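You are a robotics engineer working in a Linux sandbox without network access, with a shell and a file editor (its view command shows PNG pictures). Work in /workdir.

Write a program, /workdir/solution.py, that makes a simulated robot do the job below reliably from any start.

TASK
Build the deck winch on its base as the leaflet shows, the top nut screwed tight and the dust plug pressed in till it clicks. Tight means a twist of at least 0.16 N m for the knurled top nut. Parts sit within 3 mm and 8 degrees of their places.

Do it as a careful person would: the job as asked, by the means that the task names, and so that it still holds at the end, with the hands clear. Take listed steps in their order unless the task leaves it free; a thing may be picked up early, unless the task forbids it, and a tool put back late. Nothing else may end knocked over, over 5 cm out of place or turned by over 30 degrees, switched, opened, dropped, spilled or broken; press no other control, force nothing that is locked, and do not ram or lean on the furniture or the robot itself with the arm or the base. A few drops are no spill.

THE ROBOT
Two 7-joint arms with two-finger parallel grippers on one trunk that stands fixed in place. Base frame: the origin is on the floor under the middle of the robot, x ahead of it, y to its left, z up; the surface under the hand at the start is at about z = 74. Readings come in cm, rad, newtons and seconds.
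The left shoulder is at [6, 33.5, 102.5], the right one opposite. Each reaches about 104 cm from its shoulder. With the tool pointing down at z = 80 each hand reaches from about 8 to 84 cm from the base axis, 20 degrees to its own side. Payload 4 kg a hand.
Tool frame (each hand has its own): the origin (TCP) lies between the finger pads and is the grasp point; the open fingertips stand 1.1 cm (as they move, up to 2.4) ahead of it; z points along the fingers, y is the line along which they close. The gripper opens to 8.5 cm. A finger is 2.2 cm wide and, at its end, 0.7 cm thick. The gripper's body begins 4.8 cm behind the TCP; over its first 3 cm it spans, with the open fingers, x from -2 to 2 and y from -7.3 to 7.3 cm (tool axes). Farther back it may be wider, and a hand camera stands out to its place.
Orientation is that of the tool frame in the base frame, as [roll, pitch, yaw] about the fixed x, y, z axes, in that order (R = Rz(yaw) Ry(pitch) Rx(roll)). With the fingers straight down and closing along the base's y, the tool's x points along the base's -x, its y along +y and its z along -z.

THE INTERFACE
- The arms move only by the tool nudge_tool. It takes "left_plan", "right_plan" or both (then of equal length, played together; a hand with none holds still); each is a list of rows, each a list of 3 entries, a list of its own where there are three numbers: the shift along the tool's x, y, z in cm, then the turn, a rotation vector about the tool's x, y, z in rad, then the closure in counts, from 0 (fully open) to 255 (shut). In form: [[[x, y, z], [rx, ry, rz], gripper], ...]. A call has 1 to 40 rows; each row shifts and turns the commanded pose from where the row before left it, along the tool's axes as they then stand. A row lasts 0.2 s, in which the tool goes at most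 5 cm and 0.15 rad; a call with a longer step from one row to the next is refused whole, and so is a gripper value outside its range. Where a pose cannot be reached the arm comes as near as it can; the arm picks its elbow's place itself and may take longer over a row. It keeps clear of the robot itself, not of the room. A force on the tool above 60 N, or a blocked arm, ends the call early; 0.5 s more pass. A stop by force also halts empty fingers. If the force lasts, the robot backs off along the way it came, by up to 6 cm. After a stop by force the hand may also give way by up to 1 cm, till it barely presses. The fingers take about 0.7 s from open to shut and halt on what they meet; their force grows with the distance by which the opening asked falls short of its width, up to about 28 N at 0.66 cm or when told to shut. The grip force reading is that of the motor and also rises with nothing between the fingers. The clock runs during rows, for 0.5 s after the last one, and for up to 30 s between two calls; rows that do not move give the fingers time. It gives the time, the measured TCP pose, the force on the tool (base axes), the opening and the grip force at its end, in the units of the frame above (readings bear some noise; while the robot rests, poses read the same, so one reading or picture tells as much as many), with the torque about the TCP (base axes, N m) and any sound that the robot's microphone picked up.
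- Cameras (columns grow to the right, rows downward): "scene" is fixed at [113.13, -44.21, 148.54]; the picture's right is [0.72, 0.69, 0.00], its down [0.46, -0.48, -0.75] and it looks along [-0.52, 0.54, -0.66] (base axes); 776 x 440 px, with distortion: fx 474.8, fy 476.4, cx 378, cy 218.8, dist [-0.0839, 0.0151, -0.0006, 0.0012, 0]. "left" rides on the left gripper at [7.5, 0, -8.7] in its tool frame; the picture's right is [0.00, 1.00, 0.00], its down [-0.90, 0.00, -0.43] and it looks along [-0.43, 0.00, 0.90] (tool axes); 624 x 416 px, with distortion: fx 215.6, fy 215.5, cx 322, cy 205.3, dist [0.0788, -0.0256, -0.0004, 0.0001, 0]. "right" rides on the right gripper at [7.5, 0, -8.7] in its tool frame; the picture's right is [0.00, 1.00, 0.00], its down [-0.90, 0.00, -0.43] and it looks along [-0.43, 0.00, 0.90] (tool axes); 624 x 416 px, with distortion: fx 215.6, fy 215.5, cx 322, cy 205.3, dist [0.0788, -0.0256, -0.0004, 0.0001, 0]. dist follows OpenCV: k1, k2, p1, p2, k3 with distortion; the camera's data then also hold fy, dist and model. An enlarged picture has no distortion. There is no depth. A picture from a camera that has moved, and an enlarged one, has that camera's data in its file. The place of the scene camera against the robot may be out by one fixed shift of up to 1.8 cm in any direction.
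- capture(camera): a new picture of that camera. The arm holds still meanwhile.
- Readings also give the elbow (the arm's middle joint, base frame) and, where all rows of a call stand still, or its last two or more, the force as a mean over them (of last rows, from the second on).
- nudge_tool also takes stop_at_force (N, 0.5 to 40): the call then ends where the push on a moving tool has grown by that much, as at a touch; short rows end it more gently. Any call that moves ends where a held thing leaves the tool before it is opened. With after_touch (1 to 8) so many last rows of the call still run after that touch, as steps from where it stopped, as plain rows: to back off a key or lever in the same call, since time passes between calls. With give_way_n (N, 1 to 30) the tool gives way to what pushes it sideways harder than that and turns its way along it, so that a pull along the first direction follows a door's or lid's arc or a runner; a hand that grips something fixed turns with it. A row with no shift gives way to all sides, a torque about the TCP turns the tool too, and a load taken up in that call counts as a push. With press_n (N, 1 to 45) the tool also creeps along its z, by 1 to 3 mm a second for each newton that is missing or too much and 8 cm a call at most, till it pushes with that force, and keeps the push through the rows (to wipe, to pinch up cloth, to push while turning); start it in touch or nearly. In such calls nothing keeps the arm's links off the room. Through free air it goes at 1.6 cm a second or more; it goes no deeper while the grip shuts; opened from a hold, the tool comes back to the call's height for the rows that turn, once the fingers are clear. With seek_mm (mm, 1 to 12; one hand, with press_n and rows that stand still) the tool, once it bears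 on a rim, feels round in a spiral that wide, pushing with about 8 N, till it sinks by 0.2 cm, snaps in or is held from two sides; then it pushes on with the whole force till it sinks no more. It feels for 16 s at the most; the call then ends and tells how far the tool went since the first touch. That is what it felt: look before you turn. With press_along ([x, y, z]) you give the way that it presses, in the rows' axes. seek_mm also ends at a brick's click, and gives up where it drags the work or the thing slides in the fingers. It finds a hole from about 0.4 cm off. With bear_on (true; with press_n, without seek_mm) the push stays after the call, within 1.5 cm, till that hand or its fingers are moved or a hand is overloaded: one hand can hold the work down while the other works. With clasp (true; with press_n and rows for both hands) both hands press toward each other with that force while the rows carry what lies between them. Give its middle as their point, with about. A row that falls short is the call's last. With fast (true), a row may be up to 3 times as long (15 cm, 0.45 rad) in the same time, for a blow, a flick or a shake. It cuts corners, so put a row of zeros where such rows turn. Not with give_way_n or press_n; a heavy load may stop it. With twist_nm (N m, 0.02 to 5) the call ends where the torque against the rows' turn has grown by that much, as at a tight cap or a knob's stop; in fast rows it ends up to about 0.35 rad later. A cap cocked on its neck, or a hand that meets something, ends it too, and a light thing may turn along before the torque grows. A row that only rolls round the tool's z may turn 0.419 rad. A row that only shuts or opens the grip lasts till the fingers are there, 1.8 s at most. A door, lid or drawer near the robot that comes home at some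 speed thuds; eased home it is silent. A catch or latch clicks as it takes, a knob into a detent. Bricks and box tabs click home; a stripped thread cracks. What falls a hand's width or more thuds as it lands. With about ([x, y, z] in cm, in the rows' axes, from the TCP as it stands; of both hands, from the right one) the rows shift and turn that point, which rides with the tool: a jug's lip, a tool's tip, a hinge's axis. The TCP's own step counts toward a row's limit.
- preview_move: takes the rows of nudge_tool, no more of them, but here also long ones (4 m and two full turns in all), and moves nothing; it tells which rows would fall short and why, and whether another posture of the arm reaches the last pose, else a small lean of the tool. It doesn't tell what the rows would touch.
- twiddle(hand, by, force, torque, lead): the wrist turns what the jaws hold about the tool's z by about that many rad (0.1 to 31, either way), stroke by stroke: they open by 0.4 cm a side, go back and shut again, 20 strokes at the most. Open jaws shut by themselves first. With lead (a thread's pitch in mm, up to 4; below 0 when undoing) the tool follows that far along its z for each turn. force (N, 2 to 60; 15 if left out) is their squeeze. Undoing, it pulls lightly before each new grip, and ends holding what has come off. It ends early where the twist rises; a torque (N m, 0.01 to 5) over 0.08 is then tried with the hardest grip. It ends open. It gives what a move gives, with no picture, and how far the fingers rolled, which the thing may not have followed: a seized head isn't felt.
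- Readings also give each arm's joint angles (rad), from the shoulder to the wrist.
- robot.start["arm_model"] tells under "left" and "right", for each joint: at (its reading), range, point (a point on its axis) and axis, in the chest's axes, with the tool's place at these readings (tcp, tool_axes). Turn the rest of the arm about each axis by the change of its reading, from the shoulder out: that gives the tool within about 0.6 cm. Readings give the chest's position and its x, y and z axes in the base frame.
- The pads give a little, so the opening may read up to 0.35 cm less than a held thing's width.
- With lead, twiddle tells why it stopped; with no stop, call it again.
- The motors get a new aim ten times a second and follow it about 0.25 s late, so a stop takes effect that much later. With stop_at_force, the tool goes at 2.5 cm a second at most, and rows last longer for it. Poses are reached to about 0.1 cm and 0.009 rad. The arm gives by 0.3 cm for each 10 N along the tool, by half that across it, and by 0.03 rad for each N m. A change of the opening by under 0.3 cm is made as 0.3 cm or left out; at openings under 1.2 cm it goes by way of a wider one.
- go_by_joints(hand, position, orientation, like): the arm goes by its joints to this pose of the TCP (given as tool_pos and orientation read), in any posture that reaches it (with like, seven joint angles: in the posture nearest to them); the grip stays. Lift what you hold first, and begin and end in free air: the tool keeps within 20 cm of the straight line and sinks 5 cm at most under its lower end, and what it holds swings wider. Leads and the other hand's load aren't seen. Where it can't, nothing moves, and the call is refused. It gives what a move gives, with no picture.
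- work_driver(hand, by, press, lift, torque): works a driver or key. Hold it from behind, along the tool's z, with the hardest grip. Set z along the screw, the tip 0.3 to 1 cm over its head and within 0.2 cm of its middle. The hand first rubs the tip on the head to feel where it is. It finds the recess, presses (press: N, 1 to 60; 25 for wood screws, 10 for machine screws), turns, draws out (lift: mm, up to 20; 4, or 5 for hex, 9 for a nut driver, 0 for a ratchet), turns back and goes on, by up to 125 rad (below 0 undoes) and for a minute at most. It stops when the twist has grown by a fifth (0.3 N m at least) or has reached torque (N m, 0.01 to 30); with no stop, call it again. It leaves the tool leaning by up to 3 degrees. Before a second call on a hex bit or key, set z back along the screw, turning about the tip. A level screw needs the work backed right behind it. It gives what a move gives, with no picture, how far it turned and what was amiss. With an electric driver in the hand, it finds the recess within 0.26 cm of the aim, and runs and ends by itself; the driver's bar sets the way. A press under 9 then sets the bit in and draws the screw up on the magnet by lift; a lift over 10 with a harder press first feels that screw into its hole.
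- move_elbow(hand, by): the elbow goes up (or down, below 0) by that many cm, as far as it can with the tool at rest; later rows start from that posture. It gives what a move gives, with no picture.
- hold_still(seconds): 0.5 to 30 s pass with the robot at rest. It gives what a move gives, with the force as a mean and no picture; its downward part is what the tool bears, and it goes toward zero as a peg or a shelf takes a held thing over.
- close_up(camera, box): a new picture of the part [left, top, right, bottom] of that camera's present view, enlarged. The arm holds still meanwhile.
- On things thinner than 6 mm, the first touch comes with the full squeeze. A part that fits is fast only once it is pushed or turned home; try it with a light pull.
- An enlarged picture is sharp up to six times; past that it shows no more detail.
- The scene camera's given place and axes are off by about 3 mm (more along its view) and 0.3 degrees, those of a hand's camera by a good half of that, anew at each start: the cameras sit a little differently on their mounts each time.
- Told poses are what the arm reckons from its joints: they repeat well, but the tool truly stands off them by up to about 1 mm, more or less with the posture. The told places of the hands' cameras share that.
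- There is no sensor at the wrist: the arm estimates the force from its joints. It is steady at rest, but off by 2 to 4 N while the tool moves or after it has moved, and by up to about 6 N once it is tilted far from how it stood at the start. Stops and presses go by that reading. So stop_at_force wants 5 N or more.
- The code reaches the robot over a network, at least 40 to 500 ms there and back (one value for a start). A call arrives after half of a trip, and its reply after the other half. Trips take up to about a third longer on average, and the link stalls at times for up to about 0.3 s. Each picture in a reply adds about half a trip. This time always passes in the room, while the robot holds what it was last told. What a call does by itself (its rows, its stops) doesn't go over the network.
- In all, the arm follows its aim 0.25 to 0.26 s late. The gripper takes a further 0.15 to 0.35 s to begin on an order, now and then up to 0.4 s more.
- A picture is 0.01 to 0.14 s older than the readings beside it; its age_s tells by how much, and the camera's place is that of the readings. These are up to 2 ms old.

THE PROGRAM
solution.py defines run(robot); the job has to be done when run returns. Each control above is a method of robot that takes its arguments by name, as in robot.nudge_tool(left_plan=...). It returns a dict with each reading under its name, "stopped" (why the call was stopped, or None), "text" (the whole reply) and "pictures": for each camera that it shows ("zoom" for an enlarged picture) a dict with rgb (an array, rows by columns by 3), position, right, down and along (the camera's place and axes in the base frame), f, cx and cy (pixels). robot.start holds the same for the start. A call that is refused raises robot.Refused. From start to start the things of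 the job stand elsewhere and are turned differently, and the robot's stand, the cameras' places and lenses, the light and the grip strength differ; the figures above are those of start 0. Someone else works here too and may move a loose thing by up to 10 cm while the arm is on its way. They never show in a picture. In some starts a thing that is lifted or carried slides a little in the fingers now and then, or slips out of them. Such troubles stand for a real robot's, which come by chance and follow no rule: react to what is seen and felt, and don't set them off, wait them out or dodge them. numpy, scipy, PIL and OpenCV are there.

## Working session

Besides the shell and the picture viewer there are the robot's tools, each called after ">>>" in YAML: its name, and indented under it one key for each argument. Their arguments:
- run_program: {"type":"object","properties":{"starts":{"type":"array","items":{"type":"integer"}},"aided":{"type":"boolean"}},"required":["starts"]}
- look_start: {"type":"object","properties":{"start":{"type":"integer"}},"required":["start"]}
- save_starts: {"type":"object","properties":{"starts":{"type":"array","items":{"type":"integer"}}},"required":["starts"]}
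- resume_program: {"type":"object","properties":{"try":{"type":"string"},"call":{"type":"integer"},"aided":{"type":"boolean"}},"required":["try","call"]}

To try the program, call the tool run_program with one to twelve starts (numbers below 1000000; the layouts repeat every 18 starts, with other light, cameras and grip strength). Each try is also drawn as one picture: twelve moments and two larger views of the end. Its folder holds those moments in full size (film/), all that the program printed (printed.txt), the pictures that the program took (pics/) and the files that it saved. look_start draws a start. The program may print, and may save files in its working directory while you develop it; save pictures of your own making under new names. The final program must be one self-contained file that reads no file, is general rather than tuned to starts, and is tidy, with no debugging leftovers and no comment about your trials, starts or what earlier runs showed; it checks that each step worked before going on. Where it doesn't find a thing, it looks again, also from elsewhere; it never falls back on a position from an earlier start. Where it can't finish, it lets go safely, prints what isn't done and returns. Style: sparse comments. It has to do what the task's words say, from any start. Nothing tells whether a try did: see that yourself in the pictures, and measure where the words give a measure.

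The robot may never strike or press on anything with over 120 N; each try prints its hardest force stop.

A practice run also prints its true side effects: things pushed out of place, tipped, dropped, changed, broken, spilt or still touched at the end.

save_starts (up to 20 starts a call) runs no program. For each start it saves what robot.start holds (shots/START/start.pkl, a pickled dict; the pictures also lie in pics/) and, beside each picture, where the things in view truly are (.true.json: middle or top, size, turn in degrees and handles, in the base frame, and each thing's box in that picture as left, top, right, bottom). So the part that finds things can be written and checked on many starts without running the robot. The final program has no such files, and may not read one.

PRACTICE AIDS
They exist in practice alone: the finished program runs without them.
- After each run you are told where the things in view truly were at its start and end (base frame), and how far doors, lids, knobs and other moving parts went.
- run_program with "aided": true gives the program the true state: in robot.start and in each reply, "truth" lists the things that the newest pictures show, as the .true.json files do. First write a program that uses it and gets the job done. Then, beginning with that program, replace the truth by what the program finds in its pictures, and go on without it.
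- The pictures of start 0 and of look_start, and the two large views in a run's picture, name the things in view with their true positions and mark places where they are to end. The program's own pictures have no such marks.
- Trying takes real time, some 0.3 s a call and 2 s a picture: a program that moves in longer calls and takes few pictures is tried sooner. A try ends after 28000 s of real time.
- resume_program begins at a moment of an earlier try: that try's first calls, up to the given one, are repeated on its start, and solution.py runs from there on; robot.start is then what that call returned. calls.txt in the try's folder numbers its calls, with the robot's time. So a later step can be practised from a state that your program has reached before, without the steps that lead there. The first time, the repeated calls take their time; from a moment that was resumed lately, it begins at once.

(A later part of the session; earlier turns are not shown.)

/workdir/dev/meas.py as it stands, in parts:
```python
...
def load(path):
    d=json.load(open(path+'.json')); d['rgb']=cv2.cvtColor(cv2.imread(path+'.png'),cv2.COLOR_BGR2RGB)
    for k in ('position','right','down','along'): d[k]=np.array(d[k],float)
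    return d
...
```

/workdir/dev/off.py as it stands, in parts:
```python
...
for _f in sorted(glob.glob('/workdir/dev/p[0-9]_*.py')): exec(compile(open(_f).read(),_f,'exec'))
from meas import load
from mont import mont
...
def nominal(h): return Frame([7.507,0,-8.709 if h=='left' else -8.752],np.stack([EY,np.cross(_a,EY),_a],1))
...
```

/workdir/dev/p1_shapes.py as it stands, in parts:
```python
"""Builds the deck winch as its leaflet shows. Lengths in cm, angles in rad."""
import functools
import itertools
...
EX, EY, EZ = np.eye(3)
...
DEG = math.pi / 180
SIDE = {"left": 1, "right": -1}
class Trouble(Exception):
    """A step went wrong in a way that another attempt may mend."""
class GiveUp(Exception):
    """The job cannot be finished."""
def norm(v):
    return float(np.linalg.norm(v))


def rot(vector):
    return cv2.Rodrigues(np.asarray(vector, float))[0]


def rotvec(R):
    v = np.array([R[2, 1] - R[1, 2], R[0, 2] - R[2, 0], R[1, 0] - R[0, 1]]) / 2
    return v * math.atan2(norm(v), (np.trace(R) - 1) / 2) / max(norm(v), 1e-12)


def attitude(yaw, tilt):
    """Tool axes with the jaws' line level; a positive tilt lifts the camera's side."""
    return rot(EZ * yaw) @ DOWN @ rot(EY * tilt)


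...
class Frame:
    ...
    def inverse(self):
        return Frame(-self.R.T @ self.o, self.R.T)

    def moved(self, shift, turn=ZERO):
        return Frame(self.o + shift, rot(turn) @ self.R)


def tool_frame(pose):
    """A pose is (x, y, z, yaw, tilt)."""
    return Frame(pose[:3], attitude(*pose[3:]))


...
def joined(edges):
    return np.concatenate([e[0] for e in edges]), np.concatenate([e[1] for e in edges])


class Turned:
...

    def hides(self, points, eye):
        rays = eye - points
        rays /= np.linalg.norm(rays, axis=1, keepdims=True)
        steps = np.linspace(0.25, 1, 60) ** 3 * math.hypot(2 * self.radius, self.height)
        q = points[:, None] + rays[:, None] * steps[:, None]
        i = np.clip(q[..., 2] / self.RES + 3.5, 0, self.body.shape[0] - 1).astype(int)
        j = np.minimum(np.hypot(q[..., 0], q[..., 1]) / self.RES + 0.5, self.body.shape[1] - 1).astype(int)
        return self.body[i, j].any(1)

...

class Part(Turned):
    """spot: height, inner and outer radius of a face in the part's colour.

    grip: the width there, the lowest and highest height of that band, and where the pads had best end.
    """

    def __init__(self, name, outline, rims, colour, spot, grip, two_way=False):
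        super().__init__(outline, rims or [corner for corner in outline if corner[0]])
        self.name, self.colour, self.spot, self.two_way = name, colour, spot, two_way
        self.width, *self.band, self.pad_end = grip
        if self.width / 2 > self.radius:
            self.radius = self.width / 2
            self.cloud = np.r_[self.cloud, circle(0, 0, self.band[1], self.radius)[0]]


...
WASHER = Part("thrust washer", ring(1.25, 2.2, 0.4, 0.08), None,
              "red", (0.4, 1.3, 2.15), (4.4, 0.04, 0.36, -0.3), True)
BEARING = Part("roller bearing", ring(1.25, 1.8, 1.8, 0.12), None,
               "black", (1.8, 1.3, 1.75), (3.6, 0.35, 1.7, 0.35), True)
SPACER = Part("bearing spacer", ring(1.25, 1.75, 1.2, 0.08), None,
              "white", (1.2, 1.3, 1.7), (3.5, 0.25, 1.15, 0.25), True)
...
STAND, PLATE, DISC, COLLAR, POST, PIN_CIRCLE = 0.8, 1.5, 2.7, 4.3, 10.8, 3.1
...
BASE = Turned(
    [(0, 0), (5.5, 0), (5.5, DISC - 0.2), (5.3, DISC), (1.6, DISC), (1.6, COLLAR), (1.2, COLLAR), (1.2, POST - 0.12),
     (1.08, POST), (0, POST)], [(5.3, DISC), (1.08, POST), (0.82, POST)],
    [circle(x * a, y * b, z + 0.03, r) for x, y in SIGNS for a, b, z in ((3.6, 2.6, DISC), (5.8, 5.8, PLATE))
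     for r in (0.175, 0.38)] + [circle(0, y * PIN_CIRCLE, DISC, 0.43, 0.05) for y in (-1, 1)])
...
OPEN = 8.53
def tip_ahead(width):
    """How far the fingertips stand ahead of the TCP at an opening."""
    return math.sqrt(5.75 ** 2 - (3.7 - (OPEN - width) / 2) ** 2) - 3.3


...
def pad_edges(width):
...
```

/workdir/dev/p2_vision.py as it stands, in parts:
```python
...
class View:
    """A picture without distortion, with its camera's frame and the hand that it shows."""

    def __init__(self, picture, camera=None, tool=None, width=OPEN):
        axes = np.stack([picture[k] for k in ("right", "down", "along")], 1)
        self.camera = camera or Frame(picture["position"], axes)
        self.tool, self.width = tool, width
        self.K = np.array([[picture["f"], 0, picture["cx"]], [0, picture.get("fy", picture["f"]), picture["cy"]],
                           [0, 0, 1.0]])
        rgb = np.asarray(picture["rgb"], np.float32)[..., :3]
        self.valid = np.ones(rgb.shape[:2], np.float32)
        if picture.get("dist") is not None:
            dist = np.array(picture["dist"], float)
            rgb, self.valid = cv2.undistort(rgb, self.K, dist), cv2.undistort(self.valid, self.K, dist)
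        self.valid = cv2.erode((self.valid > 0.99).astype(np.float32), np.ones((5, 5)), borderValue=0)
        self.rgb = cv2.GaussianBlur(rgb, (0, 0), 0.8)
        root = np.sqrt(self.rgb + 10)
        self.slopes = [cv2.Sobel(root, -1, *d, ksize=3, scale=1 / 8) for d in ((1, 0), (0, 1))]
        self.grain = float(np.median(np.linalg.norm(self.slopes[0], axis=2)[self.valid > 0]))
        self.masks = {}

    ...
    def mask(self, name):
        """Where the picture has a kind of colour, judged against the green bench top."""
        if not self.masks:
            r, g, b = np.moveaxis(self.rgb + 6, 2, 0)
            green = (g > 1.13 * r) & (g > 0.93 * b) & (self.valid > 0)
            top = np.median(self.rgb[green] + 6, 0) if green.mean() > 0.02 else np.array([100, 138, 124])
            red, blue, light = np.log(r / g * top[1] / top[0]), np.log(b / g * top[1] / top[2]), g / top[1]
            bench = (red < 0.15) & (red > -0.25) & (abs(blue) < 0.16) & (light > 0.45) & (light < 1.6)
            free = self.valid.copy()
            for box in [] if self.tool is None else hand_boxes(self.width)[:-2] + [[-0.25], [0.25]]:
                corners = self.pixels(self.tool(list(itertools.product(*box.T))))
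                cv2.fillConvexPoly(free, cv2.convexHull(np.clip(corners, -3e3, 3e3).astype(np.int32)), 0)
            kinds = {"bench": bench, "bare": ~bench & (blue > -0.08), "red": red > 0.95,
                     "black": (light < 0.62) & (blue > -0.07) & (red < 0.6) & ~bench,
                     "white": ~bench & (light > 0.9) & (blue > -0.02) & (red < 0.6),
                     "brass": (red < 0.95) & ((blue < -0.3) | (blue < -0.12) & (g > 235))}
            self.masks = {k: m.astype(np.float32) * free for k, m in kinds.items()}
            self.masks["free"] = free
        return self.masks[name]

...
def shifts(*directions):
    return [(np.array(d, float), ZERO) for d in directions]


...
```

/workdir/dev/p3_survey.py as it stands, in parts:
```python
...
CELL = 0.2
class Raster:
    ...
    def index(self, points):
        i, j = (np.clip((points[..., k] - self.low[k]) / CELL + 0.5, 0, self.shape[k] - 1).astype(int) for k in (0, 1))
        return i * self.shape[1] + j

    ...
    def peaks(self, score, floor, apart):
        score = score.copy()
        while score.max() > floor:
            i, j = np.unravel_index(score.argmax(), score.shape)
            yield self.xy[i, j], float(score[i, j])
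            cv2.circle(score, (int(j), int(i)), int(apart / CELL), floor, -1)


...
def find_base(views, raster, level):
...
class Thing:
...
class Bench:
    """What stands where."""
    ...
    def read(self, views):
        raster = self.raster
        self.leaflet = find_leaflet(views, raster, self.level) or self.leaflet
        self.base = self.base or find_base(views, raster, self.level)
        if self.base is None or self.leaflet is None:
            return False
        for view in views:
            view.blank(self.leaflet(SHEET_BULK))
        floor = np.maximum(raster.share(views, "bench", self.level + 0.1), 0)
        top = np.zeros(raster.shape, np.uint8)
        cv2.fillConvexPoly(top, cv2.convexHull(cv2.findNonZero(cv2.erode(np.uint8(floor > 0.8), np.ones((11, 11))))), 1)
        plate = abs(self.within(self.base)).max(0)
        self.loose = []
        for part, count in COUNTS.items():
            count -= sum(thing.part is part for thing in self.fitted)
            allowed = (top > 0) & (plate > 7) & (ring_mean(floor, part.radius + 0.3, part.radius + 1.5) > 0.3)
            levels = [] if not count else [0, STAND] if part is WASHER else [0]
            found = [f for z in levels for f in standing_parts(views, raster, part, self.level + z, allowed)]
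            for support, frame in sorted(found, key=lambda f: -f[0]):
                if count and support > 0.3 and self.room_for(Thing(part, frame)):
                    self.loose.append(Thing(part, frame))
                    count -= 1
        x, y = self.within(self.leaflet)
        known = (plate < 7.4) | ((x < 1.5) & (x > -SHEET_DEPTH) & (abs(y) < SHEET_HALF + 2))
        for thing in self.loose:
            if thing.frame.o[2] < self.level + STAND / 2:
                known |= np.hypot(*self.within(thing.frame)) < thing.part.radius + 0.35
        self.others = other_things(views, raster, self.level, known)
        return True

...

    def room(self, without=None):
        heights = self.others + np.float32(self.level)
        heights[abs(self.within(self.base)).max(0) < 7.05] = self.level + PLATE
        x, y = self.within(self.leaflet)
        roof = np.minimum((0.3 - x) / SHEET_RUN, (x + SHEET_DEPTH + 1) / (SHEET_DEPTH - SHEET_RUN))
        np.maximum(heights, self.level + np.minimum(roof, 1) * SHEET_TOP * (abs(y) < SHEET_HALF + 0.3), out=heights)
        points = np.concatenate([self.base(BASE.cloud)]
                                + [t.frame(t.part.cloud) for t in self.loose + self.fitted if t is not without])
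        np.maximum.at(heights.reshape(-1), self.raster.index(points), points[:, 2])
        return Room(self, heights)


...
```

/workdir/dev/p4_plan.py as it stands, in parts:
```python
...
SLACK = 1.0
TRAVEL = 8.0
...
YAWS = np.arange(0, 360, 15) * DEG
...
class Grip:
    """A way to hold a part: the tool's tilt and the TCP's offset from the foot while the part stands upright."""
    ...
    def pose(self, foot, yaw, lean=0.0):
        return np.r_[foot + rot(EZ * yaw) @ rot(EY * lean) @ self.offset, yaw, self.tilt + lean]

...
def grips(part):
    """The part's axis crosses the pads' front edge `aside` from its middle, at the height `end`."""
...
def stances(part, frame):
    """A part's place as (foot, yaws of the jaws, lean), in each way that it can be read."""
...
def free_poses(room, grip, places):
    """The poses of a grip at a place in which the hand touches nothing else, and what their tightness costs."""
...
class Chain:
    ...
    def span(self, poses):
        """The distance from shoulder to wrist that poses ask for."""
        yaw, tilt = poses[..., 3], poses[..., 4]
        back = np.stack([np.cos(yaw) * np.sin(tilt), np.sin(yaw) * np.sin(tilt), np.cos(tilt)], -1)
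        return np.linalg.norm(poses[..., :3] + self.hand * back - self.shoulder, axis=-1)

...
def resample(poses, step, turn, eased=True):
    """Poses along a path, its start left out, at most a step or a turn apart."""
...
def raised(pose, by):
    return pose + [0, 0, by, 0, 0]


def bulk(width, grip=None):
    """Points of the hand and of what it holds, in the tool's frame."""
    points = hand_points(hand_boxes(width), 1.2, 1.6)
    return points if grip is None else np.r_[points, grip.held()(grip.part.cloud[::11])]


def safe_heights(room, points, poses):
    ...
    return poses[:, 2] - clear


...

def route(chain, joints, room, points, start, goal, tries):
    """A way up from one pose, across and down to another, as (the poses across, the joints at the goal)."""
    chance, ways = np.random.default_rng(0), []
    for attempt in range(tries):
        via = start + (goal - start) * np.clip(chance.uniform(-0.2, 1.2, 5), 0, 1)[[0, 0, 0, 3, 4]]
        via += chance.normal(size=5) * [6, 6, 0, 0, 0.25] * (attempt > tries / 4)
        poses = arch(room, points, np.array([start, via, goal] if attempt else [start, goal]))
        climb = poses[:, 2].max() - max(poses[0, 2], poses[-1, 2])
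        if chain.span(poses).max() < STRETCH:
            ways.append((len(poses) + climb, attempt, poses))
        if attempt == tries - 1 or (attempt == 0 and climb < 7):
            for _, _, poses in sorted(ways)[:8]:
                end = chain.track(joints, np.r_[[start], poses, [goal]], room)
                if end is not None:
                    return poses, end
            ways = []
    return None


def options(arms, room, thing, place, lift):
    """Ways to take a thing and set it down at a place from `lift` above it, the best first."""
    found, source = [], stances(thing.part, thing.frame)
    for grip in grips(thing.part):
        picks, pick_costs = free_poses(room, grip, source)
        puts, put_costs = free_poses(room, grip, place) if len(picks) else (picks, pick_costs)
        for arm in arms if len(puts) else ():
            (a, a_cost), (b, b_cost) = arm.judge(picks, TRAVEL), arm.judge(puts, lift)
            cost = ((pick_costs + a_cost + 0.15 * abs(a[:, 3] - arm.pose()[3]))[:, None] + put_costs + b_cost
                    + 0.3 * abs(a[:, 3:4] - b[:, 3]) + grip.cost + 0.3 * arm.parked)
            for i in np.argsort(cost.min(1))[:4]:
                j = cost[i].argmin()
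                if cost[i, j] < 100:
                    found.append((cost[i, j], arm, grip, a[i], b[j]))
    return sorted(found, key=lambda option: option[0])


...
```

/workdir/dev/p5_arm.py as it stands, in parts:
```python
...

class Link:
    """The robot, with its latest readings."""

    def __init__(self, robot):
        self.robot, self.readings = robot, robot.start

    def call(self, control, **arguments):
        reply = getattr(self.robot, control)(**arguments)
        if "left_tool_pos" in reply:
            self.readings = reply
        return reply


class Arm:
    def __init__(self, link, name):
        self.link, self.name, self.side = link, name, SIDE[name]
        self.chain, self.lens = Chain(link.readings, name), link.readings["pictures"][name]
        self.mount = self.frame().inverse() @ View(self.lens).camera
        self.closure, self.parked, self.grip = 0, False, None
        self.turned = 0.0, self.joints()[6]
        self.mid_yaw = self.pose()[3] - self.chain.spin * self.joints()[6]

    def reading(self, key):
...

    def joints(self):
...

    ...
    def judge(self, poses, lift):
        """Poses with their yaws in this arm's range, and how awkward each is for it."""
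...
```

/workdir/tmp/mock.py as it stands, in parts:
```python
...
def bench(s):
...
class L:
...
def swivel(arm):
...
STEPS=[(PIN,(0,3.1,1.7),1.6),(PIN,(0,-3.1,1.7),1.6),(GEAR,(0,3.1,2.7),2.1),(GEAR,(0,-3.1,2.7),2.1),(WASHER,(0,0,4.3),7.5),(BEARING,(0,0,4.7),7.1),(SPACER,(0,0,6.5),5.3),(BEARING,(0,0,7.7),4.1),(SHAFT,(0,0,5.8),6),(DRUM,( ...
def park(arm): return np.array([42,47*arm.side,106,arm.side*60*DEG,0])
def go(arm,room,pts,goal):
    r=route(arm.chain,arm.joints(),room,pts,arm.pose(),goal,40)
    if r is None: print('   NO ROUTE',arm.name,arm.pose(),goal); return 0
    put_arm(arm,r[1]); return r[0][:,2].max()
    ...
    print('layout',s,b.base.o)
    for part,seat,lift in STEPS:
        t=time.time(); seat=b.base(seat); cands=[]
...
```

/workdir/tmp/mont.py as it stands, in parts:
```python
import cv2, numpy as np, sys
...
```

```bash
cd /workdir
python3 - <<'E'
s=open('dev/p1_shapes.py').read()
s=s.replace('''    def hides(self, points, eye):
        rays = eye - points
        rays /= np.linalg.norm(rays, axis=1, keepdims=True)
        steps = np.linspace(0.25, 1, 60) ** 3 * math.hypot(2 * self.radius, self.height)
        q = points[:, None] + rays[:, None] * steps[:, None]
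''','''    def hides(self, points, eye):
        rays, size = eye - points, math.hypot(2 * self.radius, self.height)
        rays /= np.linalg.norm(rays, axis=1, keepdims=True)
        nearest = np.maximum(((EZ * self.height / 2 - points) * rays).sum(1) - size / 2, 0)
        steps = nearest[:, None] + np.linspace(0.25, 1, 60) ** 3 * size
        q = points[:, None] + rays[:, None] * steps[..., None]
''')
s=s.replace('''class Part(Turned):''','''class Group:
    """Things as one shape in a frame; those in `hiding` only hide the others."""

    def __init__(self, frame, shown, hiding=()):
        self.shown, self.hiding = ([(t.part, frame.inverse() @ t.frame) for t in some] for some in (shown, hiding))

    def edges(self, eye):
        edges = []
        for shape, frame in self.shown:
            points, tangents = shape.edges(frame.inverse()(eye))
            points, tangents = frame(points), tangents @ frame.R.T
            for other, place in self.shown + self.hiding:
                if place is not frame:
                    seen = ~other.hides(place.inverse()(points), place.inverse()(eye))
                    points, tangents = points[seen], tangents[seen]
            edges.append((points, tangents))
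        return joined(edges)


class Part(Turned):''')
open('dev/p1_shapes.py','w').write(s)

s=open('dev/p2_vision.py').read()
s=s.replace('''    def __init__(self, picture, camera=None, tool=None, width=OPEN):
        axes = np.stack([picture[k] for k in ("right", "down", "along")], 1)
        self.camera = camera or Frame(picture["position"], axes)
        self.tool, self.width = tool, width
''','''    def __init__(self, picture, camera, tool=None, width=OPEN):
        self.camera, self.tool, self.width = camera, tool, width
''')
s=s.replace('''            self.masks = {k: m.astype(np.float32) * free for k, m in kinds.items()}
            self.masks["free"] = free
        return self.masks[name]''','''            self.masks = {kind: found & (free > 0) for kind, found in dict(kinds, free=True).items()}
        return self.masks[name].astype(np.float32)''')
open('dev/p2_vision.py','w').write(s)

s=open('dev/p3_survey.py').read()
s=s.replace('''    def room(self, without=None):''','''    def room(self, without=None, post=True):''')
s=s.replace('''        points = np.concatenate([self.base(BASE.cloud)]
''','''        points = np.concatenate([self.base(BASE.cloud[post | (BASE.cloud[:, 2] <= COLLAR)])]
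''')
s=s.replace('''        self.base = self.base or find_base(views, raster, self.level)
''','''        self.base = self.base or find_base(views, raster, self.level)
''')
open('dev/p3_survey.py','w').write(s)

s=open('dev/p4_plan.py').read()
a=s.index("def options(")
s=s[:a]+'''class Seat:
    """Where a part is to go: its foot when home, and how much higher it stands as it begins to enter."""

    def __init__(self, foot, entry=0.0, on_post=False, lean=0.0):
        self.foot, self.entry, self.on_post, self.lean = foot, entry, on_post, lean


Carry = collections.namedtuple("Carry", "cost arm thing grip pick seat put")


def carries(arms, bench, thing, seat):
    """Ways to take a thing to a seat, the best first."""
    found, room = [], bench.room(thing)
    # A ring's own width keeps the fingers off the post that it goes down.
    there = bench.room(thing, post=False) if seat.on_post else room
    for grip in grips(thing.part):
        picks, pick_costs = free_poses(room, grip, stances(thing.part, thing.frame))
        puts, put_costs = free_poses(there, grip, [(seat.foot, YAWS, seat.lean)] if len(picks) else [])
        for arm in arms if len(puts) else ():
            (a, a_cost), (b, b_cost) = arm.judge(picks, TRAVEL), arm.judge(puts, max(seat.entry + 1.5, 4))
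            cost = ((pick_costs + a_cost + 0.15 * abs(a[:, 3] - arm.pose()[3]))[:, None] + put_costs + b_cost
                    + 0.3 * abs(a[:, 3:4] - b[:, 3]) + grip.cost + 0.3 * arm.parked)
            for i in np.argsort(cost.min(1))[:4]:
                j = cost[i].argmin()
                if cost[i, j] < 100:
                    found.append(Carry(cost[i, j], arm, thing, grip, a[i], seat, b[j]))
    return sorted(found, key=lambda carry: carry.cost)


def best_carry(arms, bench, thing, seat):
    """The best of those ways that the arm can follow."""
    failed, room, width = [], bench.room(thing), thing.part.width
    for carry in carries(arms, bench, thing, seat):
        arm, key = carry.arm, np.r_[carry.arm.side, carry.pick[3:], carry.put[3]]
        if len(failed) < 12 and all(norm(key - other) > 0.4 for other in failed):
            there = route(arm.chain, arm.joints(), room, bulk(width + SLACK), arm.pose(), carry.pick)
            if there and route(arm.chain, there[1], room, bulk(width, carry.grip), carry.pick, carry.put):
                return carry
            failed.append(key)
    return None


def free_spots(arms, bench, thing):
    """Bare places on the bench, those first that lie well for the arms, the thing and the base."""
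    raster = bench.raster
    bare = np.uint8(bench.room(thing).heights[0].reshape(raster.shape) < bench.level + 0.1)
    free = cv2.distanceTransform(bare, cv2.DIST_L2, 5) * CELL - thing.part.radius
    spans = np.sort([np.linalg.norm(raster.xy - arm.chain.shoulder[:2], axis=2) for arm in arms], 0)
    ways = sum(np.linalg.norm(raster.xy - point[:2], axis=2) for point in (thing.frame.o, bench.base.o))
    score = 50 + np.minimum(free, 6) - 0.06 * ways - 0.3 * abs(spans[0] - 52) - 0.1 * np.maximum(spans[-1] - 68, 0)
    for xy, _ in itertools.islice(raster.peaks(score * (free > 2.5), 1, 8), 8):
        yield np.r_[xy, bench.level]


def first_carry(arms, bench, things, seat):
    """Straight to the seat if any of the things can go so; else to a spot from which it can."""
    direct = [carry for carry in (best_carry(arms, bench, thing, seat) for thing in things) if carry]
    if direct:
        return min(direct, key=lambda carry: carry.cost)
    for thing in things:
        found, place = [], thing.frame
        for spot in free_spots(arms, bench, thing):
            first = best_carry(arms, bench, thing, Seat(spot))
            thing.frame = Frame(spot)
            second = first and best_carry(arms, bench, thing, seat)
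            thing.frame = place
            found += [(first.cost + second.cost, first)] if second else []
            if len(found) == 3:
                break
        if found:
            return min(found, key=lambda pair: pair[0])[1]
    return None
'''
s=s.replace("def route(chain, joints, room, points, start, goal, tries):","def route(chain, joints, room, points, start, goal, tries=40):")
open('dev/p4_plan.py','w').write(s)
s=open('dev/p1_shapes.py').read()
s=s.replace("import functools","import collections\nimport functools")
open('dev/p1_shapes.py','w').write(s)
s=open('dev/p5_arm.py').read()
s=s.replace('''        self.mount = self.frame().inverse() @ View(self.lens).camera
''','''        axes = np.stack([self.lens[key] for key in ("right", "down", "along")], 1)
        mount = self.frame().inverse() @ Frame(self.lens["position"], axes)
        self.mount, self.calibration = Frame(mount.o, rot(rotvec(mount.R))), 0.0
''')
open('dev/p5_arm.py','w').write(s)

s=open('tmp/mock.py').read()
a=s.index("    for part,seat,lift in STEPS:")
s=s[:a]+'''    for part,foot,lift in STEPS:
      seat=Seat(b.base(foot),lift-1,part in (WASHER,BEARING,SPACER))
      for _ in range(3):
        t=time.time(); c=first_carry(arms,b,[th for th in b.loose if th.part is part],seat); t=time.time()-t
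        if not c:
            th=[t for t in b.loose if t.part is part][0]; print('  !!',part.name,th.frame.o,round(t,1))
        else:
            cost,arm,th,g,pick,_,put=c
            for a in arms:
                if a is not arm and not a.parked: go(a,b.room(),bulk(OPEN),park(a)); a.parked=True
            arm.parked=False; room=b.room(th); z1=go(arm,room,bulk(part.width+1),pick); z2=go(arm,room,bulk(part.width,g),put)
            print(f"   {part.name[-7:]:7} {th.frame.o[:2].round()} {arm.name[0]} c{cost:.1f} g{g.cost:.1f} tilt {g.tilt/DEG:.0f} yaw {pick[3]/DEG:.0f}>{put[3]/DEG:.0f} span {arm.chain.span(pick):.0f} {arm.chain.span(raised(put,lift)):.0f} z {z1:.0f} {z2:.0f} sw {swivel(arm)} t{t:.1f}",'' if c.seat is seat else f'RELAY {c.seat.foot}')
            if c.seat is not seat: th.frame=Frame(c.seat.foot); continue
        b.loose.remove(th); th.frame=Frame(seat.foot); b.fitted.append(th); break
'''
s=s.replace(",goal,40)",",goal)")
open('tmp/mock.py','w').write(s)
E
python3 tmp/mock.py > tmp/mock.txt; grep -E "layout|!!|RELAY|NO ROUTE| c([5-9]|1[0-9])\.[0-9]" tmp/mock.txt; echo; grep washer tmp/mock.txt | cut -c1-80; python3 - <<'E'
exec(open('/workdir/tmp/mock.py').read().split("if __name__")[0])
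for s in (0,1,2,3,9):
    link=L(pickle.load(open(f'/workdir/shots/{s}/start.pkl','rb')))
    for h in SIDE: a=Arm(link,h); print(h,a.mount.o,rotvec(a.mount.R@nominal(h).R.T),a.mid_yaw/DEG)
E
```

```text
layout 0 [68.074 12.016 74.   ]
   ear pin [60. 13.] l c5.6 g2.5 tilt 12 yaw 180>255 span 52 69 z 88 90 sw -39 t0.2 
    washer [ 66. -18.] r c5.5 g0.8 tilt 33 yaw -180>-105 span 45 65 z 84 88 sw 1 t0.3 
layout 1 [56.994 -7.042 74.   ]
   ear pin [49. -5.] r c5.4 g3.1 tilt 12 yaw -180>-105 span 46 53 z 106 90 sw 30 t0.2 
layout 2 [67.952 12.112 74.   ]
   ear pin [66.  5.] l c5.4 g3.9 tilt 0 yaw 75>75 span 67 68 z 88 88 sw 15 t0.2 
layout 3 [ 62.03  -12.032  74.   ]
    washer [64. 18.] l c5.6 g0.6 tilt 24 yaw 180>105 span 48 64 z 106 88 sw 28 t0.2 
layout 4 [ 62.106 -12.027  74.   ]
    washer [63. 18.] l c5.6 g0.6 tilt 24 yaw 180>120 span 47 62 z 106 88 sw 3 t0.2 
layout 5 [67.969 17.028 74.   ]
    washer [ 66. -13.] l c5.8 g0.6 tilt 24 yaw 180>120 span 67 57 z 106 88 sw 29 t0.2 
layout 6 [ 62.266 -11.975  74.   ]
   gear    [64. 31.] l c0.3 g0.0 tilt 0 yaw 60>60 span 58 49 z 106 85 sw 7 t1.6 RELAY [40.6  0.  74. ]
    washer [64. 18.] l c5.3 g2.3 tilt 33 yaw 180>105 span 43 60 z 106 88 sw 11 t0.2 
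layout 7 [ 61.947 -12.072  74.   ]
layout 8 [ 61.973 -12.006  74.   ]
   ear pin [ 54. -12.] r c5.5 g3.1 tilt 12 yaw -180>-90 span 47 58 z 106 90 sw 36 t0.2 
layout 9 [62.04  -2.074 74.   ]
   ear pin [63.  6.] l c5.2 g1.1 tilt 0 yaw 90>255 span 63 69 z 106 89 sw -18 t0.2 
layout 10 [67.984  2.026 74.   ]
   gear    [ 74. -36.] r c0.6 g0.0 tilt 0 yaw -90>-90 span 69 54 z 88 85 sw 27 t2.4 RELAY [51.8 -6.4 74. ]
layout 11 [56.946 -6.994 74.   ]
layout 12 [57.085 -7.004 74.   ]
layout 13 [62.027 -1.973 74.   ]
   gear    [79. 37.] l c5.9 g3.2 tilt -12 yaw 30>60 span 66 70 z 88 89 sw 26 t0.2 
layout 14 [67.959 11.888 74.   ]
   gear    [82.  9.] l c5.3 g2.5 tilt 24 yaw 165>255 span 67 70 z 88 89 sw -7 t0.2 
    washer [ 66. -18.] r c5.6 g0.6 tilt 24 yaw -180>-120 span 50 67 z 106 88 sw 14 t0.2 
layout 15 [ 56.954 -17.011  74.   ]
    washer [59. 13.] r c5.1 g0.2 tilt 12 yaw -180>-255 span 66 57 z 88 88 sw -3 t0.2 
layout 16 [68.017  7.001 74.   ]
   gear    [77.  8.] l c7.2 g3.1 tilt 12 yaw 165>165 span 69 47 z 88 89 sw 3 t1.5 RELAY [51.   6.2 74. ]
layout 17 [57.006 -6.962 74.   ]

    washer [ 66. -18.] r c5.5 g0.8 tilt 33 yaw -180>-105 span 45 65 z 84 88 sw 1
    washer [59. 23.] l c2.9 g0.0 tilt 0 yaw 180>105 span 54 67 z 106 88 sw 4 t0.
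    washer [ 66. -18.] r c3.9 g0.9 tilt 24 yaw -180>-120 span 50 67 z 106 88 sw 
    washer [64. 18.] l c5.6 g0.6 tilt 24 yaw 180>105 span 48 64 z 106 88 sw 28 t
    washer [63. 18.] l c5.6 g0.6 tilt 24 yaw 180>120 span 47 62 z 106 88 sw 3 t0
    washer [ 66. -13.] l c5.8 g0.6 tilt 24 yaw 180>120 span 67 57 z 106 88 sw 29
    washer [64. 18.] l c5.3 g2.3 tilt 33 yaw 180>105 span 43 60 z 106 88 sw 11 t
    washer [64. 18.] l c3.6 g0.6 tilt 24 yaw 180>120 span 47 62 z 106 88 sw 10 t
    washer [64. 18.] l c3.6 g0.6 tilt 24 yaw 180>105 span 48 63 z 106 88 sw 16 t
    washer [64. 28.] l c4.7 g0.2 tilt 12 yaw 180>105 span 52 63 z 106 88 sw 9 t0
    washer [ 66. -28.] r c4.5 g0.6 tilt 24 yaw -165>-105 span 48 65 z 84 88 sw 2
    washer [59. 23.] l c2.9 g0.0 tilt 0 yaw 180>105 span 54 67 z 106 88 sw 10 t0
    washer [59. 23.] l c4.9 g0.0 tilt 0 yaw 180>105 span 54 67 z 106 88 sw 7 t0.
    washer [64. 28.] l c2.4 g0.2 tilt 12 yaw 180>105 span 52 63 z 88 88 sw 27 t0
    washer [ 66. -18.] r c5.6 g0.6 tilt 24 yaw -180>-120 span 50 67 z 106 88 sw 
    washer [59. 13.] r c5.1 g0.2 tilt 12 yaw -180>-255 span 66 57 z 88 88 sw -3 
    washer [ 66. -23.] r c3.3 g0.6 tilt 24 yaw -180>-105 span 48 66 z 106 88 sw 
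    washer [59. 23.] l c2.5 g0.0 tilt 0 yaw 180>105 span 54 67 z 88 88 sw 39 t0.
left [ 7.5    0.038 -8.7  ] [ 0.001  0.    -0.001] 149.73721109778876
right [ 7.542 -0.    -8.765] [ 0.001  0.001 -0.001] -145.55455128027225
left [ 7.52  -0.047 -8.71 ] [ 0.001  0.    -0.001] 146.98701368116082
right [ 7.46   0.002 -8.74 ] [ 0.001 -0.001  0.001] -139.7783627818162
left [ 7.55   0.032 -8.73 ] [-0.     0.001  0.   ] 146.87242212213465
right [ 7.532 -0.    -8.765] [0.001 0.001 0.002] -143.1481285407228
left [ 7.487  0.038 -8.695] [-0.    -0.     0.002] 135.81440458917126
right [ 7.52  0.   -8.76] [-0.     0.     0.001] -140.35132057694702
left [ 7.49  -0.057 -8.71 ] [-0.001  0.001 -0.002] 143.20549223329738
right [ 7.5    0.018 -8.72 ] [-0.     0.001 -0.   ] -148.07563349190937
```

```bash
cd /workdir && python3 - <<'E'
s=open('dev/p5_arm.py').read()
s=s.replace('''        axes = np.stack([self.lens[key] for key in ("right", "down", "along")], 1)
        mount = self.frame().inverse() @ Frame(self.lens["position"], axes)
        self.mount, self.calibration = Frame(mount.o, rot(rotvec(mount.R))), 0.0
''','''        self.mount, self.calibration = self.told_mount(self.lens), 0.0
''')
s+='''
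    def width(self):
        return float(self.reading("grip_width"))

    def foot(self):
        """Where the foot of the held part is."""
        pose = self.pose()
        return pose[:3] - rot(EZ * pose[3]) @ rot(EY * (pose[4] - self.grip.tilt)) @ self.grip.offset

    def call(self, control, **arguments):
        reply = self.link.call(control, **arguments)
        self.pose()
        if self.grip and ("left the tool" in (reply["stopped"] or "") or self.width() < self.grip.part.width - 0.6):
            part, self.grip = self.grip.part, None
            raise Trouble(f"the {part.name} left the fingers")
        return reply

    def move(self, poses, step=4.0, settle=False, touch=None):
        """Follows poses. With `touch` it ends at a push of so many newtons, and tells whether it did."""
        self.parked = False
        poses = np.r_[[self.pose()], np.reshape(poses, (-1, 5))]
        turn = 0.1 if self.grip else 0.135
        path = resample(poses, step, turn, touch is None)
        if len(path) > 37:
            halves = np.array_split(resample(poses, step, turn, False), 2)
            return self.move(halves[0], step, False, touch) or self.move(halves[1], step, settle, touch)
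        rows, frame = [], self.frame()
        for goal in map(tool_frame, path):
            change, frame = frame.inverse() @ goal, goal
            rows.append([change.o.tolist(), rotvec(change.R).tolist(), self.closure])
        rows += [[[0, 0, 0], [0, 0, 0], self.closure]] * (3 * settle)
        reply = self.call("nudge_tool", **{f"{self.name}_plan": rows}, **({"stop_at_force": touch} if touch else {}))
        if reply["stopped"] and not touch:
            raise Trouble(f"the {self.name} arm was stopped: {reply['stopped']}")
        if not reply["stopped"] and not touch and norm(self.pose()[:3] - path[-1, :3]) > 1.0:
            raise Trouble(f"the {self.name} arm fell short")
        return bool(reply["stopped"])

    def open_to(self, width):
        self.closure = int(np.clip(round((OPEN - width) / 0.0336), 0, 255))

    def jaws(self, width):
        self.open_to(width)
        self.call("nudge_tool", **{f"{self.name}_plan": [[[0, 0, 0], [0, 0, 0], self.closure]]})

    def travel(self, room, goal, opening=None):
        """Goes up and across till the hand is over a pose; empty jaws take their opening on the way."""
        points = bulk(self.width(), self.grip) if opening is None else np.r_[bulk(self.width()), bulk(opening)]
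        way = route(self.chain, self.joints(), room, points, self.pose(), goal)
        if way is None:
            raise Trouble(f"the {self.name} arm has no free way")
        step = 2.5 if self.grip else 4.0
        if way[0][0, 2] > self.pose()[2] + 0.2:
            self.move(way[0][0], step)
        if opening is not None:
            self.open_to(opening)
        self.move(way[0], step, settle=True)

    def told_mount(self, picture):
        axes = np.stack([picture[key] for key in ("right", "down", "along")], 1)
        mount = self.frame().inverse() @ Frame(picture["position"], axes)
        return Frame(mount.o, rot(rotvec(mount.R)))

    def picture(self, point=None, half=None):
        """The whole view, or the part of it that reaches `half` above and below a point in the tool's frame."""
        if point is None:
            return self.link.call("capture", camera=self.name)["pictures"][self.name]
        lens, (x, y, z) = self.lens, self.mount.inverse()(point)
        rows, columns = lens["rgb"].shape[:2]
        bulge = lens["f"] / z * (1 + lens["dist"][0] * (x * x + y * y) / z ** 2)
        size = np.clip(half * lens["f"] / z, rows / 12, rows / 2) * np.array([columns / rows, 1])
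        middle = np.clip([lens["cx"] + bulge * x, lens["cy"] + bulge * y], size, [columns, rows] - size)
        box = [int(round(v)) for v in np.r_[middle - size, middle + size]]
        return self.link.call("close_up", camera=self.name, box=box)["pictures"]["zoom"]

    def look(self, point, half):
        tool = self.frame()
        return View(self.picture(tool.inverse()(point), half), tool @ self.mount, tool, self.width())

    def calibrate(self):
        """Finds where the camera truly sits, from the open pads in its picture."""
        picture = self.picture([0, 0, 0], 3.9)
        mount = self.told_mount(picture)
        view, pads = View(picture, mount), pad_edges(OPEN)
        frame, support = max((fit([view], pads, Frame(mount.R[:, 2] * depth), shifts(*mount.R.T), 0.5)
                              for depth in (-0.6, -0.3, 0, 0.3, 0.6)), key=lambda found: found[1])
        note("calibrate", self.name, frame.o, support)
        if support > self.calibration:
            self.mount, self.calibration = mount.moved(-frame.o), support

    def aloft(self, x, y, yaw, tilt):
        """A pose above all that is on the bench, given for the left arm and mirrored for the right."""
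        return np.array([x, y * self.side, ALOFT, yaw * DEG * self.side, tilt * DEG])

    def park(self, room=None):
        if not self.parked:
            if room is not None:
                self.travel(room, self.aloft(*PARK))
            self.move(self.aloft(*PARK))
            self.parked = True
'''
s=s.replace('''class Link:''','''ALOFT, PARK = 106.0, (42, 47, 60, 0)


class Link:''')
open('dev/p5_arm.py','w').write(s)
E
cat > dev/p6_job.py <<'E'


# ---------------------------------------------------------------- the job

Step = collections.namedtuple("Step", "part y home entry")
# Heights of each part's foot over the bench: when home, and as it begins to enter.
STEPS = [Step(PIN, PIN_CIRCLE, 1.7, DISC), Step(PIN, -PIN_CIRCLE, 1.7, DISC),
         Step(GEAR, PIN_CIRCLE, DISC, 4.2), Step(GEAR, -PIN_CIRCLE, DISC, 4.2),
         Step(WASHER, 0, COLLAR, POST), Step(BEARING, 0, 4.7, POST), Step(SPACER, 0, 6.5, POST),
         Step(BEARING, 0, 7.7, POST), Step(SHAFT, 0, 5.8, POST), Step(DRUM, 0, 2.8, 12.2),
         Step(NUT, 0, 10.5, 12.2), Step(PLUG, 0, 11.5, 12.2)]
NUT_TRAVEL, NUT_PITCH, NUT_TORQUE = 0.6, 2, 0.3
TOUCH = 8
OVERVIEWS = [(45.5, 37, 25, 0), (45.5, 12, 0, 0), (63, 12, 180, 25), (63, 37, 180, 25)]


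class Job:
    def __init__(self, robot):
        self.link, self.bench = Link(robot), Bench()
        self.arms = [Arm(self.link, name) for name in SIDE]
        self.done = 0

    def use(self, arm):
        for other in self.arms:
            if other is not arm:
                other.park(self.bench.room())

    def survey(self):
        known = self.bench.others is not None
        for arm in self.arms:
            arm.open_to(OPEN) if not known else None
            arm.park(self.bench.room() if known else None)
        views = []
        for arm in self.arms:
            shots = []
            arm.open_to(OPEN)
            for place in OVERVIEWS:
                arm.move(arm.aloft(*place), settle=True)
                if arm.calibration < 0.58:
                    arm.calibrate()
                shots += [(picture, arm.frame()) for picture in (arm.picture(), arm.picture([0, 0, 30], 16))]
            arm.park()
            views += [View(picture, tool @ arm.mount, tool) for picture, tool in shots]
        if not self.bench.read(views):
            raise GiveUp("the base or the leaflet is not to be seen")
        note("survey", self.bench.base.o, [(t.part.name, t.frame.o.round(1).tolist()) for t in self.bench.loose])

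    def inspect(self, point, half):
        """A close picture of a point from straight above, by the arm that is best placed for it."""
        room, found = self.bench.room(), []
        for arm, yaw, tilt in itertools.product(self.arms, YAWS[::2], np.array([12, 25, 40]) * DEG):
            pose = np.r_[point - attitude(yaw, tilt) @ arm.mount([0, 0, 20]), yaw, tilt]
            pose[2] = max(pose[2], safe_heights(room, bulk(OPEN), pose[None])[0])
            poses, cost = arm.judge(pose[None], 0)
            found.append((cost[0] + 0.3 * (pose[2] - point[2]) + 3 * abs(tilt - 25 * DEG) + arm.parked
                          + 0.2 * abs(poses[0, 3] - arm.pose()[3]), arm, poses[0]))
        for _, arm, pose in sorted(found, key=lambda option: option[0])[:12]:
            if route(arm.chain, arm.joints(), room, bulk(OPEN), arm.pose(), pose):
                self.use(arm)
                arm.travel(room, pose, OPEN)
                return arm.look(point, half)
        raise Trouble("there is no place to look from")

    def gauge_base(self):
        """The base, seen from near by, gives the bench's height."""
        bench = self.bench
        view = self.inspect(bench.base(EZ * DISC), 7.5)
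        frame, support = max((fit([view], BASE, bench.base.moved(EZ * z), FLAT + SPIN + shifts(EZ), 0.5)
                              for z in (-0.3, 0, 0.3)), key=lambda found: found[1])
        note("gauge", frame.o, rotvec(frame.R), support)
        if support > 0.3:
            for thing in bench.loose:
                thing.frame = thing.frame.moved(EZ * (frame.o[2] - bench.level))
            bench.base, bench.level = frame, frame.o[2]

    def take(self, carry):
        arm, thing, part, pose = carry.arm, carry.thing, carry.thing.part, carry.pick.copy()
        note("take", part.name, arm.name, thing.frame.o, "cost", carry.cost, "offset", carry.grip.offset, "tilt", carry.grip.tilt / DEG, "yaws", pose[3] / DEG, carry.put[3] / DEG)
        self.use(arm)
        arm.travel(self.bench.room(thing), pose, part.width + SLACK)
        view = arm.look(thing.middle(), part.radius + 2.5)
        frame, support = fit([view], part, thing.frame, FLAT, 0.7)
        note(" look", frame.o - thing.frame.o, support)
        if support < 0.25:
            self.bench.loose.remove(thing)
            raise Trouble(f"the {part.name} is not where it was")
        pose[:3] += frame.o - thing.frame.o
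        thing.frame = frame
        arm.move(np.r_[pose[:2], arm.pose()[2], pose[3:]], 1.0) if norm((pose - arm.pose())[:2]) > 0.3 else None
        arm.move(raised(pose, max(frame(part.cloud)[:, 2].max() - tool_frame(pose)(bulk(part.width))[:, 2].min(), 0) + 0.8), 2.5)
        touched = arm.move(pose, 0.5, settle=True, touch=TOUCH)
        note(" down", arm.pose() - pose, touched, arm.reading("contact_force"))
        if touched and arm.pose()[2] > pose[2] + 0.3:
            raise Trouble(f"the fingers met something above the {part.name}")
        arm.jaws(0)
        note(" shut", arm.width(), arm.pose() - pose, arm.reading("contact_force"))
        if not -0.45 < arm.width() - part.width < 0.25:
            arm.jaws(part.width + SLACK)
            raise Trouble(f"the jaws did not shut on the {part.name}")
        self.bench.loose.remove(thing)
        lean = pose[4] - carry.grip.tilt
        offset = carry.grip.offset + rot(-EY * lean) @ rot(-EZ * pose[3]) @ (arm.pose() - pose)[:3] * [1, 0, 1]
        arm.grip = Grip(part, arm.pose()[4] - lean, offset)
        arm.move(raised(arm.pose(), 1.5), 0.5)

    def regauge(self, arm, view):
        """Measures how the part sits in the fingers."""
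        part, tool = arm.grip.part, arm.frame()
        frame = tool @ arm.grip.held()
        pinch = frame(EZ * np.mean(part.band))
        x, y, z = frame.R.T
        moves = shifts(x, y, z) + [(np.cross(0.2 * y, frame.o - pinch), 0.2 * y)]
        found, support = fit([view], part, frame, moves, 0.35, np.array([0, 0, 1500, 1500.0]), margin=-0.02)
        note(" hold", frame.inverse()(found.o), rotvec(frame.R.T @ found.R)[1] / DEG, support)
        if support > 0.25:
            lean = rotvec(frame.R.T @ found.R)[1]
            if abs(lean) < 2.5 * DEG:
                found, lean = fit([view], part, frame, moves[:3], 0.35, np.array([0, 0, 1500.0]), margin=-0.02)[0], 0
                note(" hold", frame.inverse()(found.o))
            tilt = arm.grip.tilt - lean
            arm.grip = Grip(part, tilt, -attitude(0, tilt) @ tool.inverse()(found.o))

    def sight(self, arm, view, seat):
        """Where the seat is, as this picture shows the base and what is on it."""
        bench = self.bench
        held = Thing(arm.grip.part, arm.frame() @ arm.grip.held())
        group = Group(bench.base, [Thing(BASE, bench.base)] + bench.fitted, [held])
        frame, support = fit([view], group, bench.base, FLAT + shifts(EZ), 0.3, np.array([0, 0, 1500.0]))
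        note(" base", frame.o - bench.base.o, support)
        return seat.foot + (frame.o - bench.base.o) * (support > 0.25)

    def aim(self, arm, foot, yaw):
        """Brings the held part's foot to a point."""
        for _ in range(3):
            arm.move(arm.grip.pose(foot, yaw), 1.0, settle=True)
            note(" aim", arm.foot() - foot, (arm.pose()[4] - arm.grip.tilt) / DEG)
            if norm((arm.foot() - foot)[:2]) < 0.05:
                break

    def insert(self, carry):
        arm, seat, part, yaw = carry.arm, carry.seat, carry.thing.part, carry.put[3]
        arm.travel(self.bench.room(), carry.put)
        arm.move(arm.grip.pose(seat.foot + EZ * (seat.entry + 0.6), yaw), 2.0, settle=True)
        for attempt in range(4):
            view = arm.look(arm.foot() + EZ * part.height / 3, max(3.4, part.radius + 1.2, part.height / 1.5))
            self.regauge(arm, view)
            foot = self.sight(arm, view, seat)
            self.aim(arm, foot + EZ * (seat.entry + 0.4), yaw)
            goal = raised(arm.pose(), foot[2] - arm.foot()[2] - 0.3)
            touched = arm.move(goal, 0.4, settle=True, touch=TOUCH)
            note(" sink", arm.foot() - foot, touched, arm.reading("contact_force"), arm.width())
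            if arm.foot()[2] < foot[2] + 0.3:
                return
            arm.move(arm.grip.pose(foot + EZ * (seat.entry + 0.6), yaw), 1.0, settle=True)
        raise Trouble(f"the {part.name} does not go in")

    def set_down(self, carry):
        arm, foot, yaw = carry.arm, carry.seat.foot, carry.put[3]
        arm.travel(self.bench.room(), carry.put)
        arm.move(arm.grip.pose(foot + EZ * 1.5, yaw), 2.0, settle=True)
        self.regauge(arm, arm.look(arm.foot() + EZ * carry.thing.part.height / 3, 3.4))
        arm.move(arm.grip.pose(foot + EZ * 1.0, yaw), 1.0)
        arm.move(arm.grip.pose(foot - EZ * 0.1, yaw), 0.3, settle=True, touch=TOUCH - 2)
        self.bench.loose.append(self.let_go(arm))

    def let_go(self, arm):
        thing, arm.grip = Thing(arm.grip.part, Frame(arm.foot())), None
        arm.jaws(thing.part.width + SLACK)
        arm.move(raised(arm.pose(), 2.0), 0.7, settle=True)
        return thing

    def press_plug(self, arm):
        for force in (16, 10, 10):
            arm.move(raised(arm.pose(), -2.0), 0.2, settle=True, touch=force)
            note(" press", arm.foot(), arm.reading("contact_force"), self.link.readings.get("heard"))
            if self.link.readings.get("heard"):
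                return
        raise Trouble("the plug did not click")

    def tighten(self, nut):
        room, grip = self.bench.room(nut), Grip(NUT, 0.0, EZ * (0.3 + tip_ahead(NUT.width)))
        found = []
        for arm in self.arms:
            poses, costs = arm.judge(np.array([grip.pose(nut.frame.o, yaw) for yaw in YAWS]), 2.0)
            costs += 0.5 * abs(poses[:, 3] - arm.mid_yaw) + 0.3 * abs(poses[:, 3] - arm.pose()[3]) + arm.parked
            found += [(cost, arm, pose) for cost, pose in zip(costs, poses)]
        _, arm, pose = min(found, key=lambda option: option[0])
        self.use(arm)
        arm.travel(room, pose, NUT.width + SLACK)
        arm.move(raised(pose, 1.5), 1.0)
        arm.move(pose, 0.5, settle=True, touch=TOUCH)
        note(" over nut", arm.name, arm.pose() - pose)
        rolled = 0.0
        for _ in range(5):
            reply = arm.call("twiddle", hand=arm.name, by=12.0, force=25, torque=NUT_TORQUE, lead=NUT_PITCH)
            rolled += reply["fingers rolled"]
            note(" twiddle", rolled, reply["stopped"], arm.pose(), reply.get("heard"))
            if "torque asked" in (reply["stopped"] or ""):
                break
        else:
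            raise Trouble("the nut does not get tight")
        nut.frame = nut.frame.moved(-EZ * NUT_TRAVEL)
        arm.open_to(arm.width())
        arm.move(raised(arm.pose(), 2.0), 0.7, settle=True)
        return arm

    def check(self, arm, thing):
        view = arm.look(thing.middle(), max(3.4, thing.part.radius + 1.2))
        others = [Thing(BASE, self.bench.base)] + [t for t in self.bench.fitted if t is not thing]
        frame, support = fit([view], Group(thing.frame, [thing], others), thing.frame, FLAT + shifts(EZ), 0.3)
        note(" check", frame.o - thing.frame.o, support)

    def fit_part(self, step):
        bench, part = self.bench, step.part
        seat = Seat(bench.base([0, step.y, step.home]), step.entry - step.home, part in (WASHER, BEARING, SPACER))
        while True:
            things = [thing for thing in bench.loose if thing.part is part]
            if not things:
                raise Trouble(f"no {part.name} is to be seen")
            carry = first_carry(self.arms, bench, things, seat)
            if carry is None:
                raise Trouble(f"the {part.name} cannot be taken")
            self.take(carry)
            if carry.seat is seat:
                break
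            self.set_down(carry)
        self.insert(carry)
        arm = carry.arm
        if part is PLUG:
            self.press_plug(arm)
        self.let_go(arm)
        thing = Thing(part, Frame(seat.foot))
        bench.fitted.append(thing)
        if part is NUT:
            arm = self.tighten(thing)
        self.check(arm, thing)

    def run(self):
        self.survey()
        self.gauge_base()
        for step in STEPS:
            for _ in range(3):
                try:
                    self.fit_part(step)
                    break
                except Trouble as trouble:
                    print(f"Trouble: {trouble}.")
                    if any(arm.grip for arm in self.arms):
                        raise GiveUp(str(trouble))
                    self.survey()
            else:
                raise GiveUp(f"the {step.part.name} could not be fitted")
            self.done += 1
        for arm in self.arms:
            arm.park(self.bench.room())


def run(robot):
    job = Job(robot)
    try:
        job.run()
        print("The winch is built.")
    except GiveUp as reason:
        print(f"Gave up: {reason}.")
E
cat > dev/hooks.py <<'E'


import pickle, traceback
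np.set_printoptions(precision=2, suppress=True, linewidth=200)
LOG = []
def note(*a):
    print(f"[{len(LOG)}]", *[f"{x:.2f}" if isinstance(x, (float, np.floating)) else x for x in a])
class Logger:
    def __init__(s, robot): s.robot, s.start, s.Refused = robot, robot.start, robot.Refused
    def __getattr__(s, name):
        def call(**k):
            r = getattr(s.robot, name)(**k)
            LOG.append((name, k, {a: b for a, b in r.items() if a != "pictures"}, {c: {a: b for a, b in p.items() if a != "rgb"} for c, p in r.get("pictures", {}).items()}))
            odd = [a for a in r if "reach" in a or a == "heard"]
            if odd or (r.get("stopped") and "stop_at_force" not in k): note("  *", name, r.get("stopped"), {a: r[a] for a in odd})
            return r
        return call
_run = run
def run(robot):
    try: _run(Logger(robot))
    except Exception: traceback.print_exc(file=__import__("sys").stdout)
    finally:
        pickle.dump(LOG, open("log.pkl", "wb"))
        note("clock", [l[2]["clock"] for l in LOG if "clock" in l[2]][-1:])
E
cat > dev/build.py <<'E'
import glob, sys, re
src = "".join(open(f).read() for f in sorted(glob.glob('/workdir/dev/p[0-9]_*.py')))
if 'final' in sys.argv: src = "".join(l for l in src.splitlines(True) if not l.lstrip().startswith('note('))
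else: src += open('/workdir/dev/hooks.py').read() + "".join(open(f).read() for f in sys.argv[1:])
compile(src, 'solution.py', 'exec'); open('/workdir/solution.py', 'w').write(src); print(len(src.splitlines()), 'lines')
E
sed -i 's/^from meas import load/from meas import load\ndef note(*a): print(*a)/' dev/off.py
python3 dev/build.py && python3 - <<'E'
exec(open('/workdir/tmp/mock.py').read().split("if __name__")[0])
link=L(pickle.load(open(f'/workdir/shots/0/start.pkl','rb'))); a=Arm(link,'left')
class R:
    def close_up(s,**k): print(k); return {'pictures':{'zoom':0}}
link.call=lambda c,**k: R().close_up(**k)
a.picture([0,0,0],3.9); a.picture([0,0,30],16); a.picture([0,0,2],3.4)
E
```

```text
1315 lines
{'camera': 'left', 'box': [207, 189, 435, 341]}
{'camera': 'left', 'box': [186, 59, 457, 240]}
{'camera': 'left', 'box': [236, 185, 407, 299]}
```

```bash
cd /workdir && sed -i 's/self.picture(\[0, 0, 0\], 3.9)/self.picture([0, 0, 0], 4.5)/' dev/p5_arm.py && sed -i 's/arm.picture(\[0, 0, 30\], 16)/arm.picture([0, 0, 40], 20)/' dev/p6_job.py && python3 dev/build.py
```

```text
1315 lines
```

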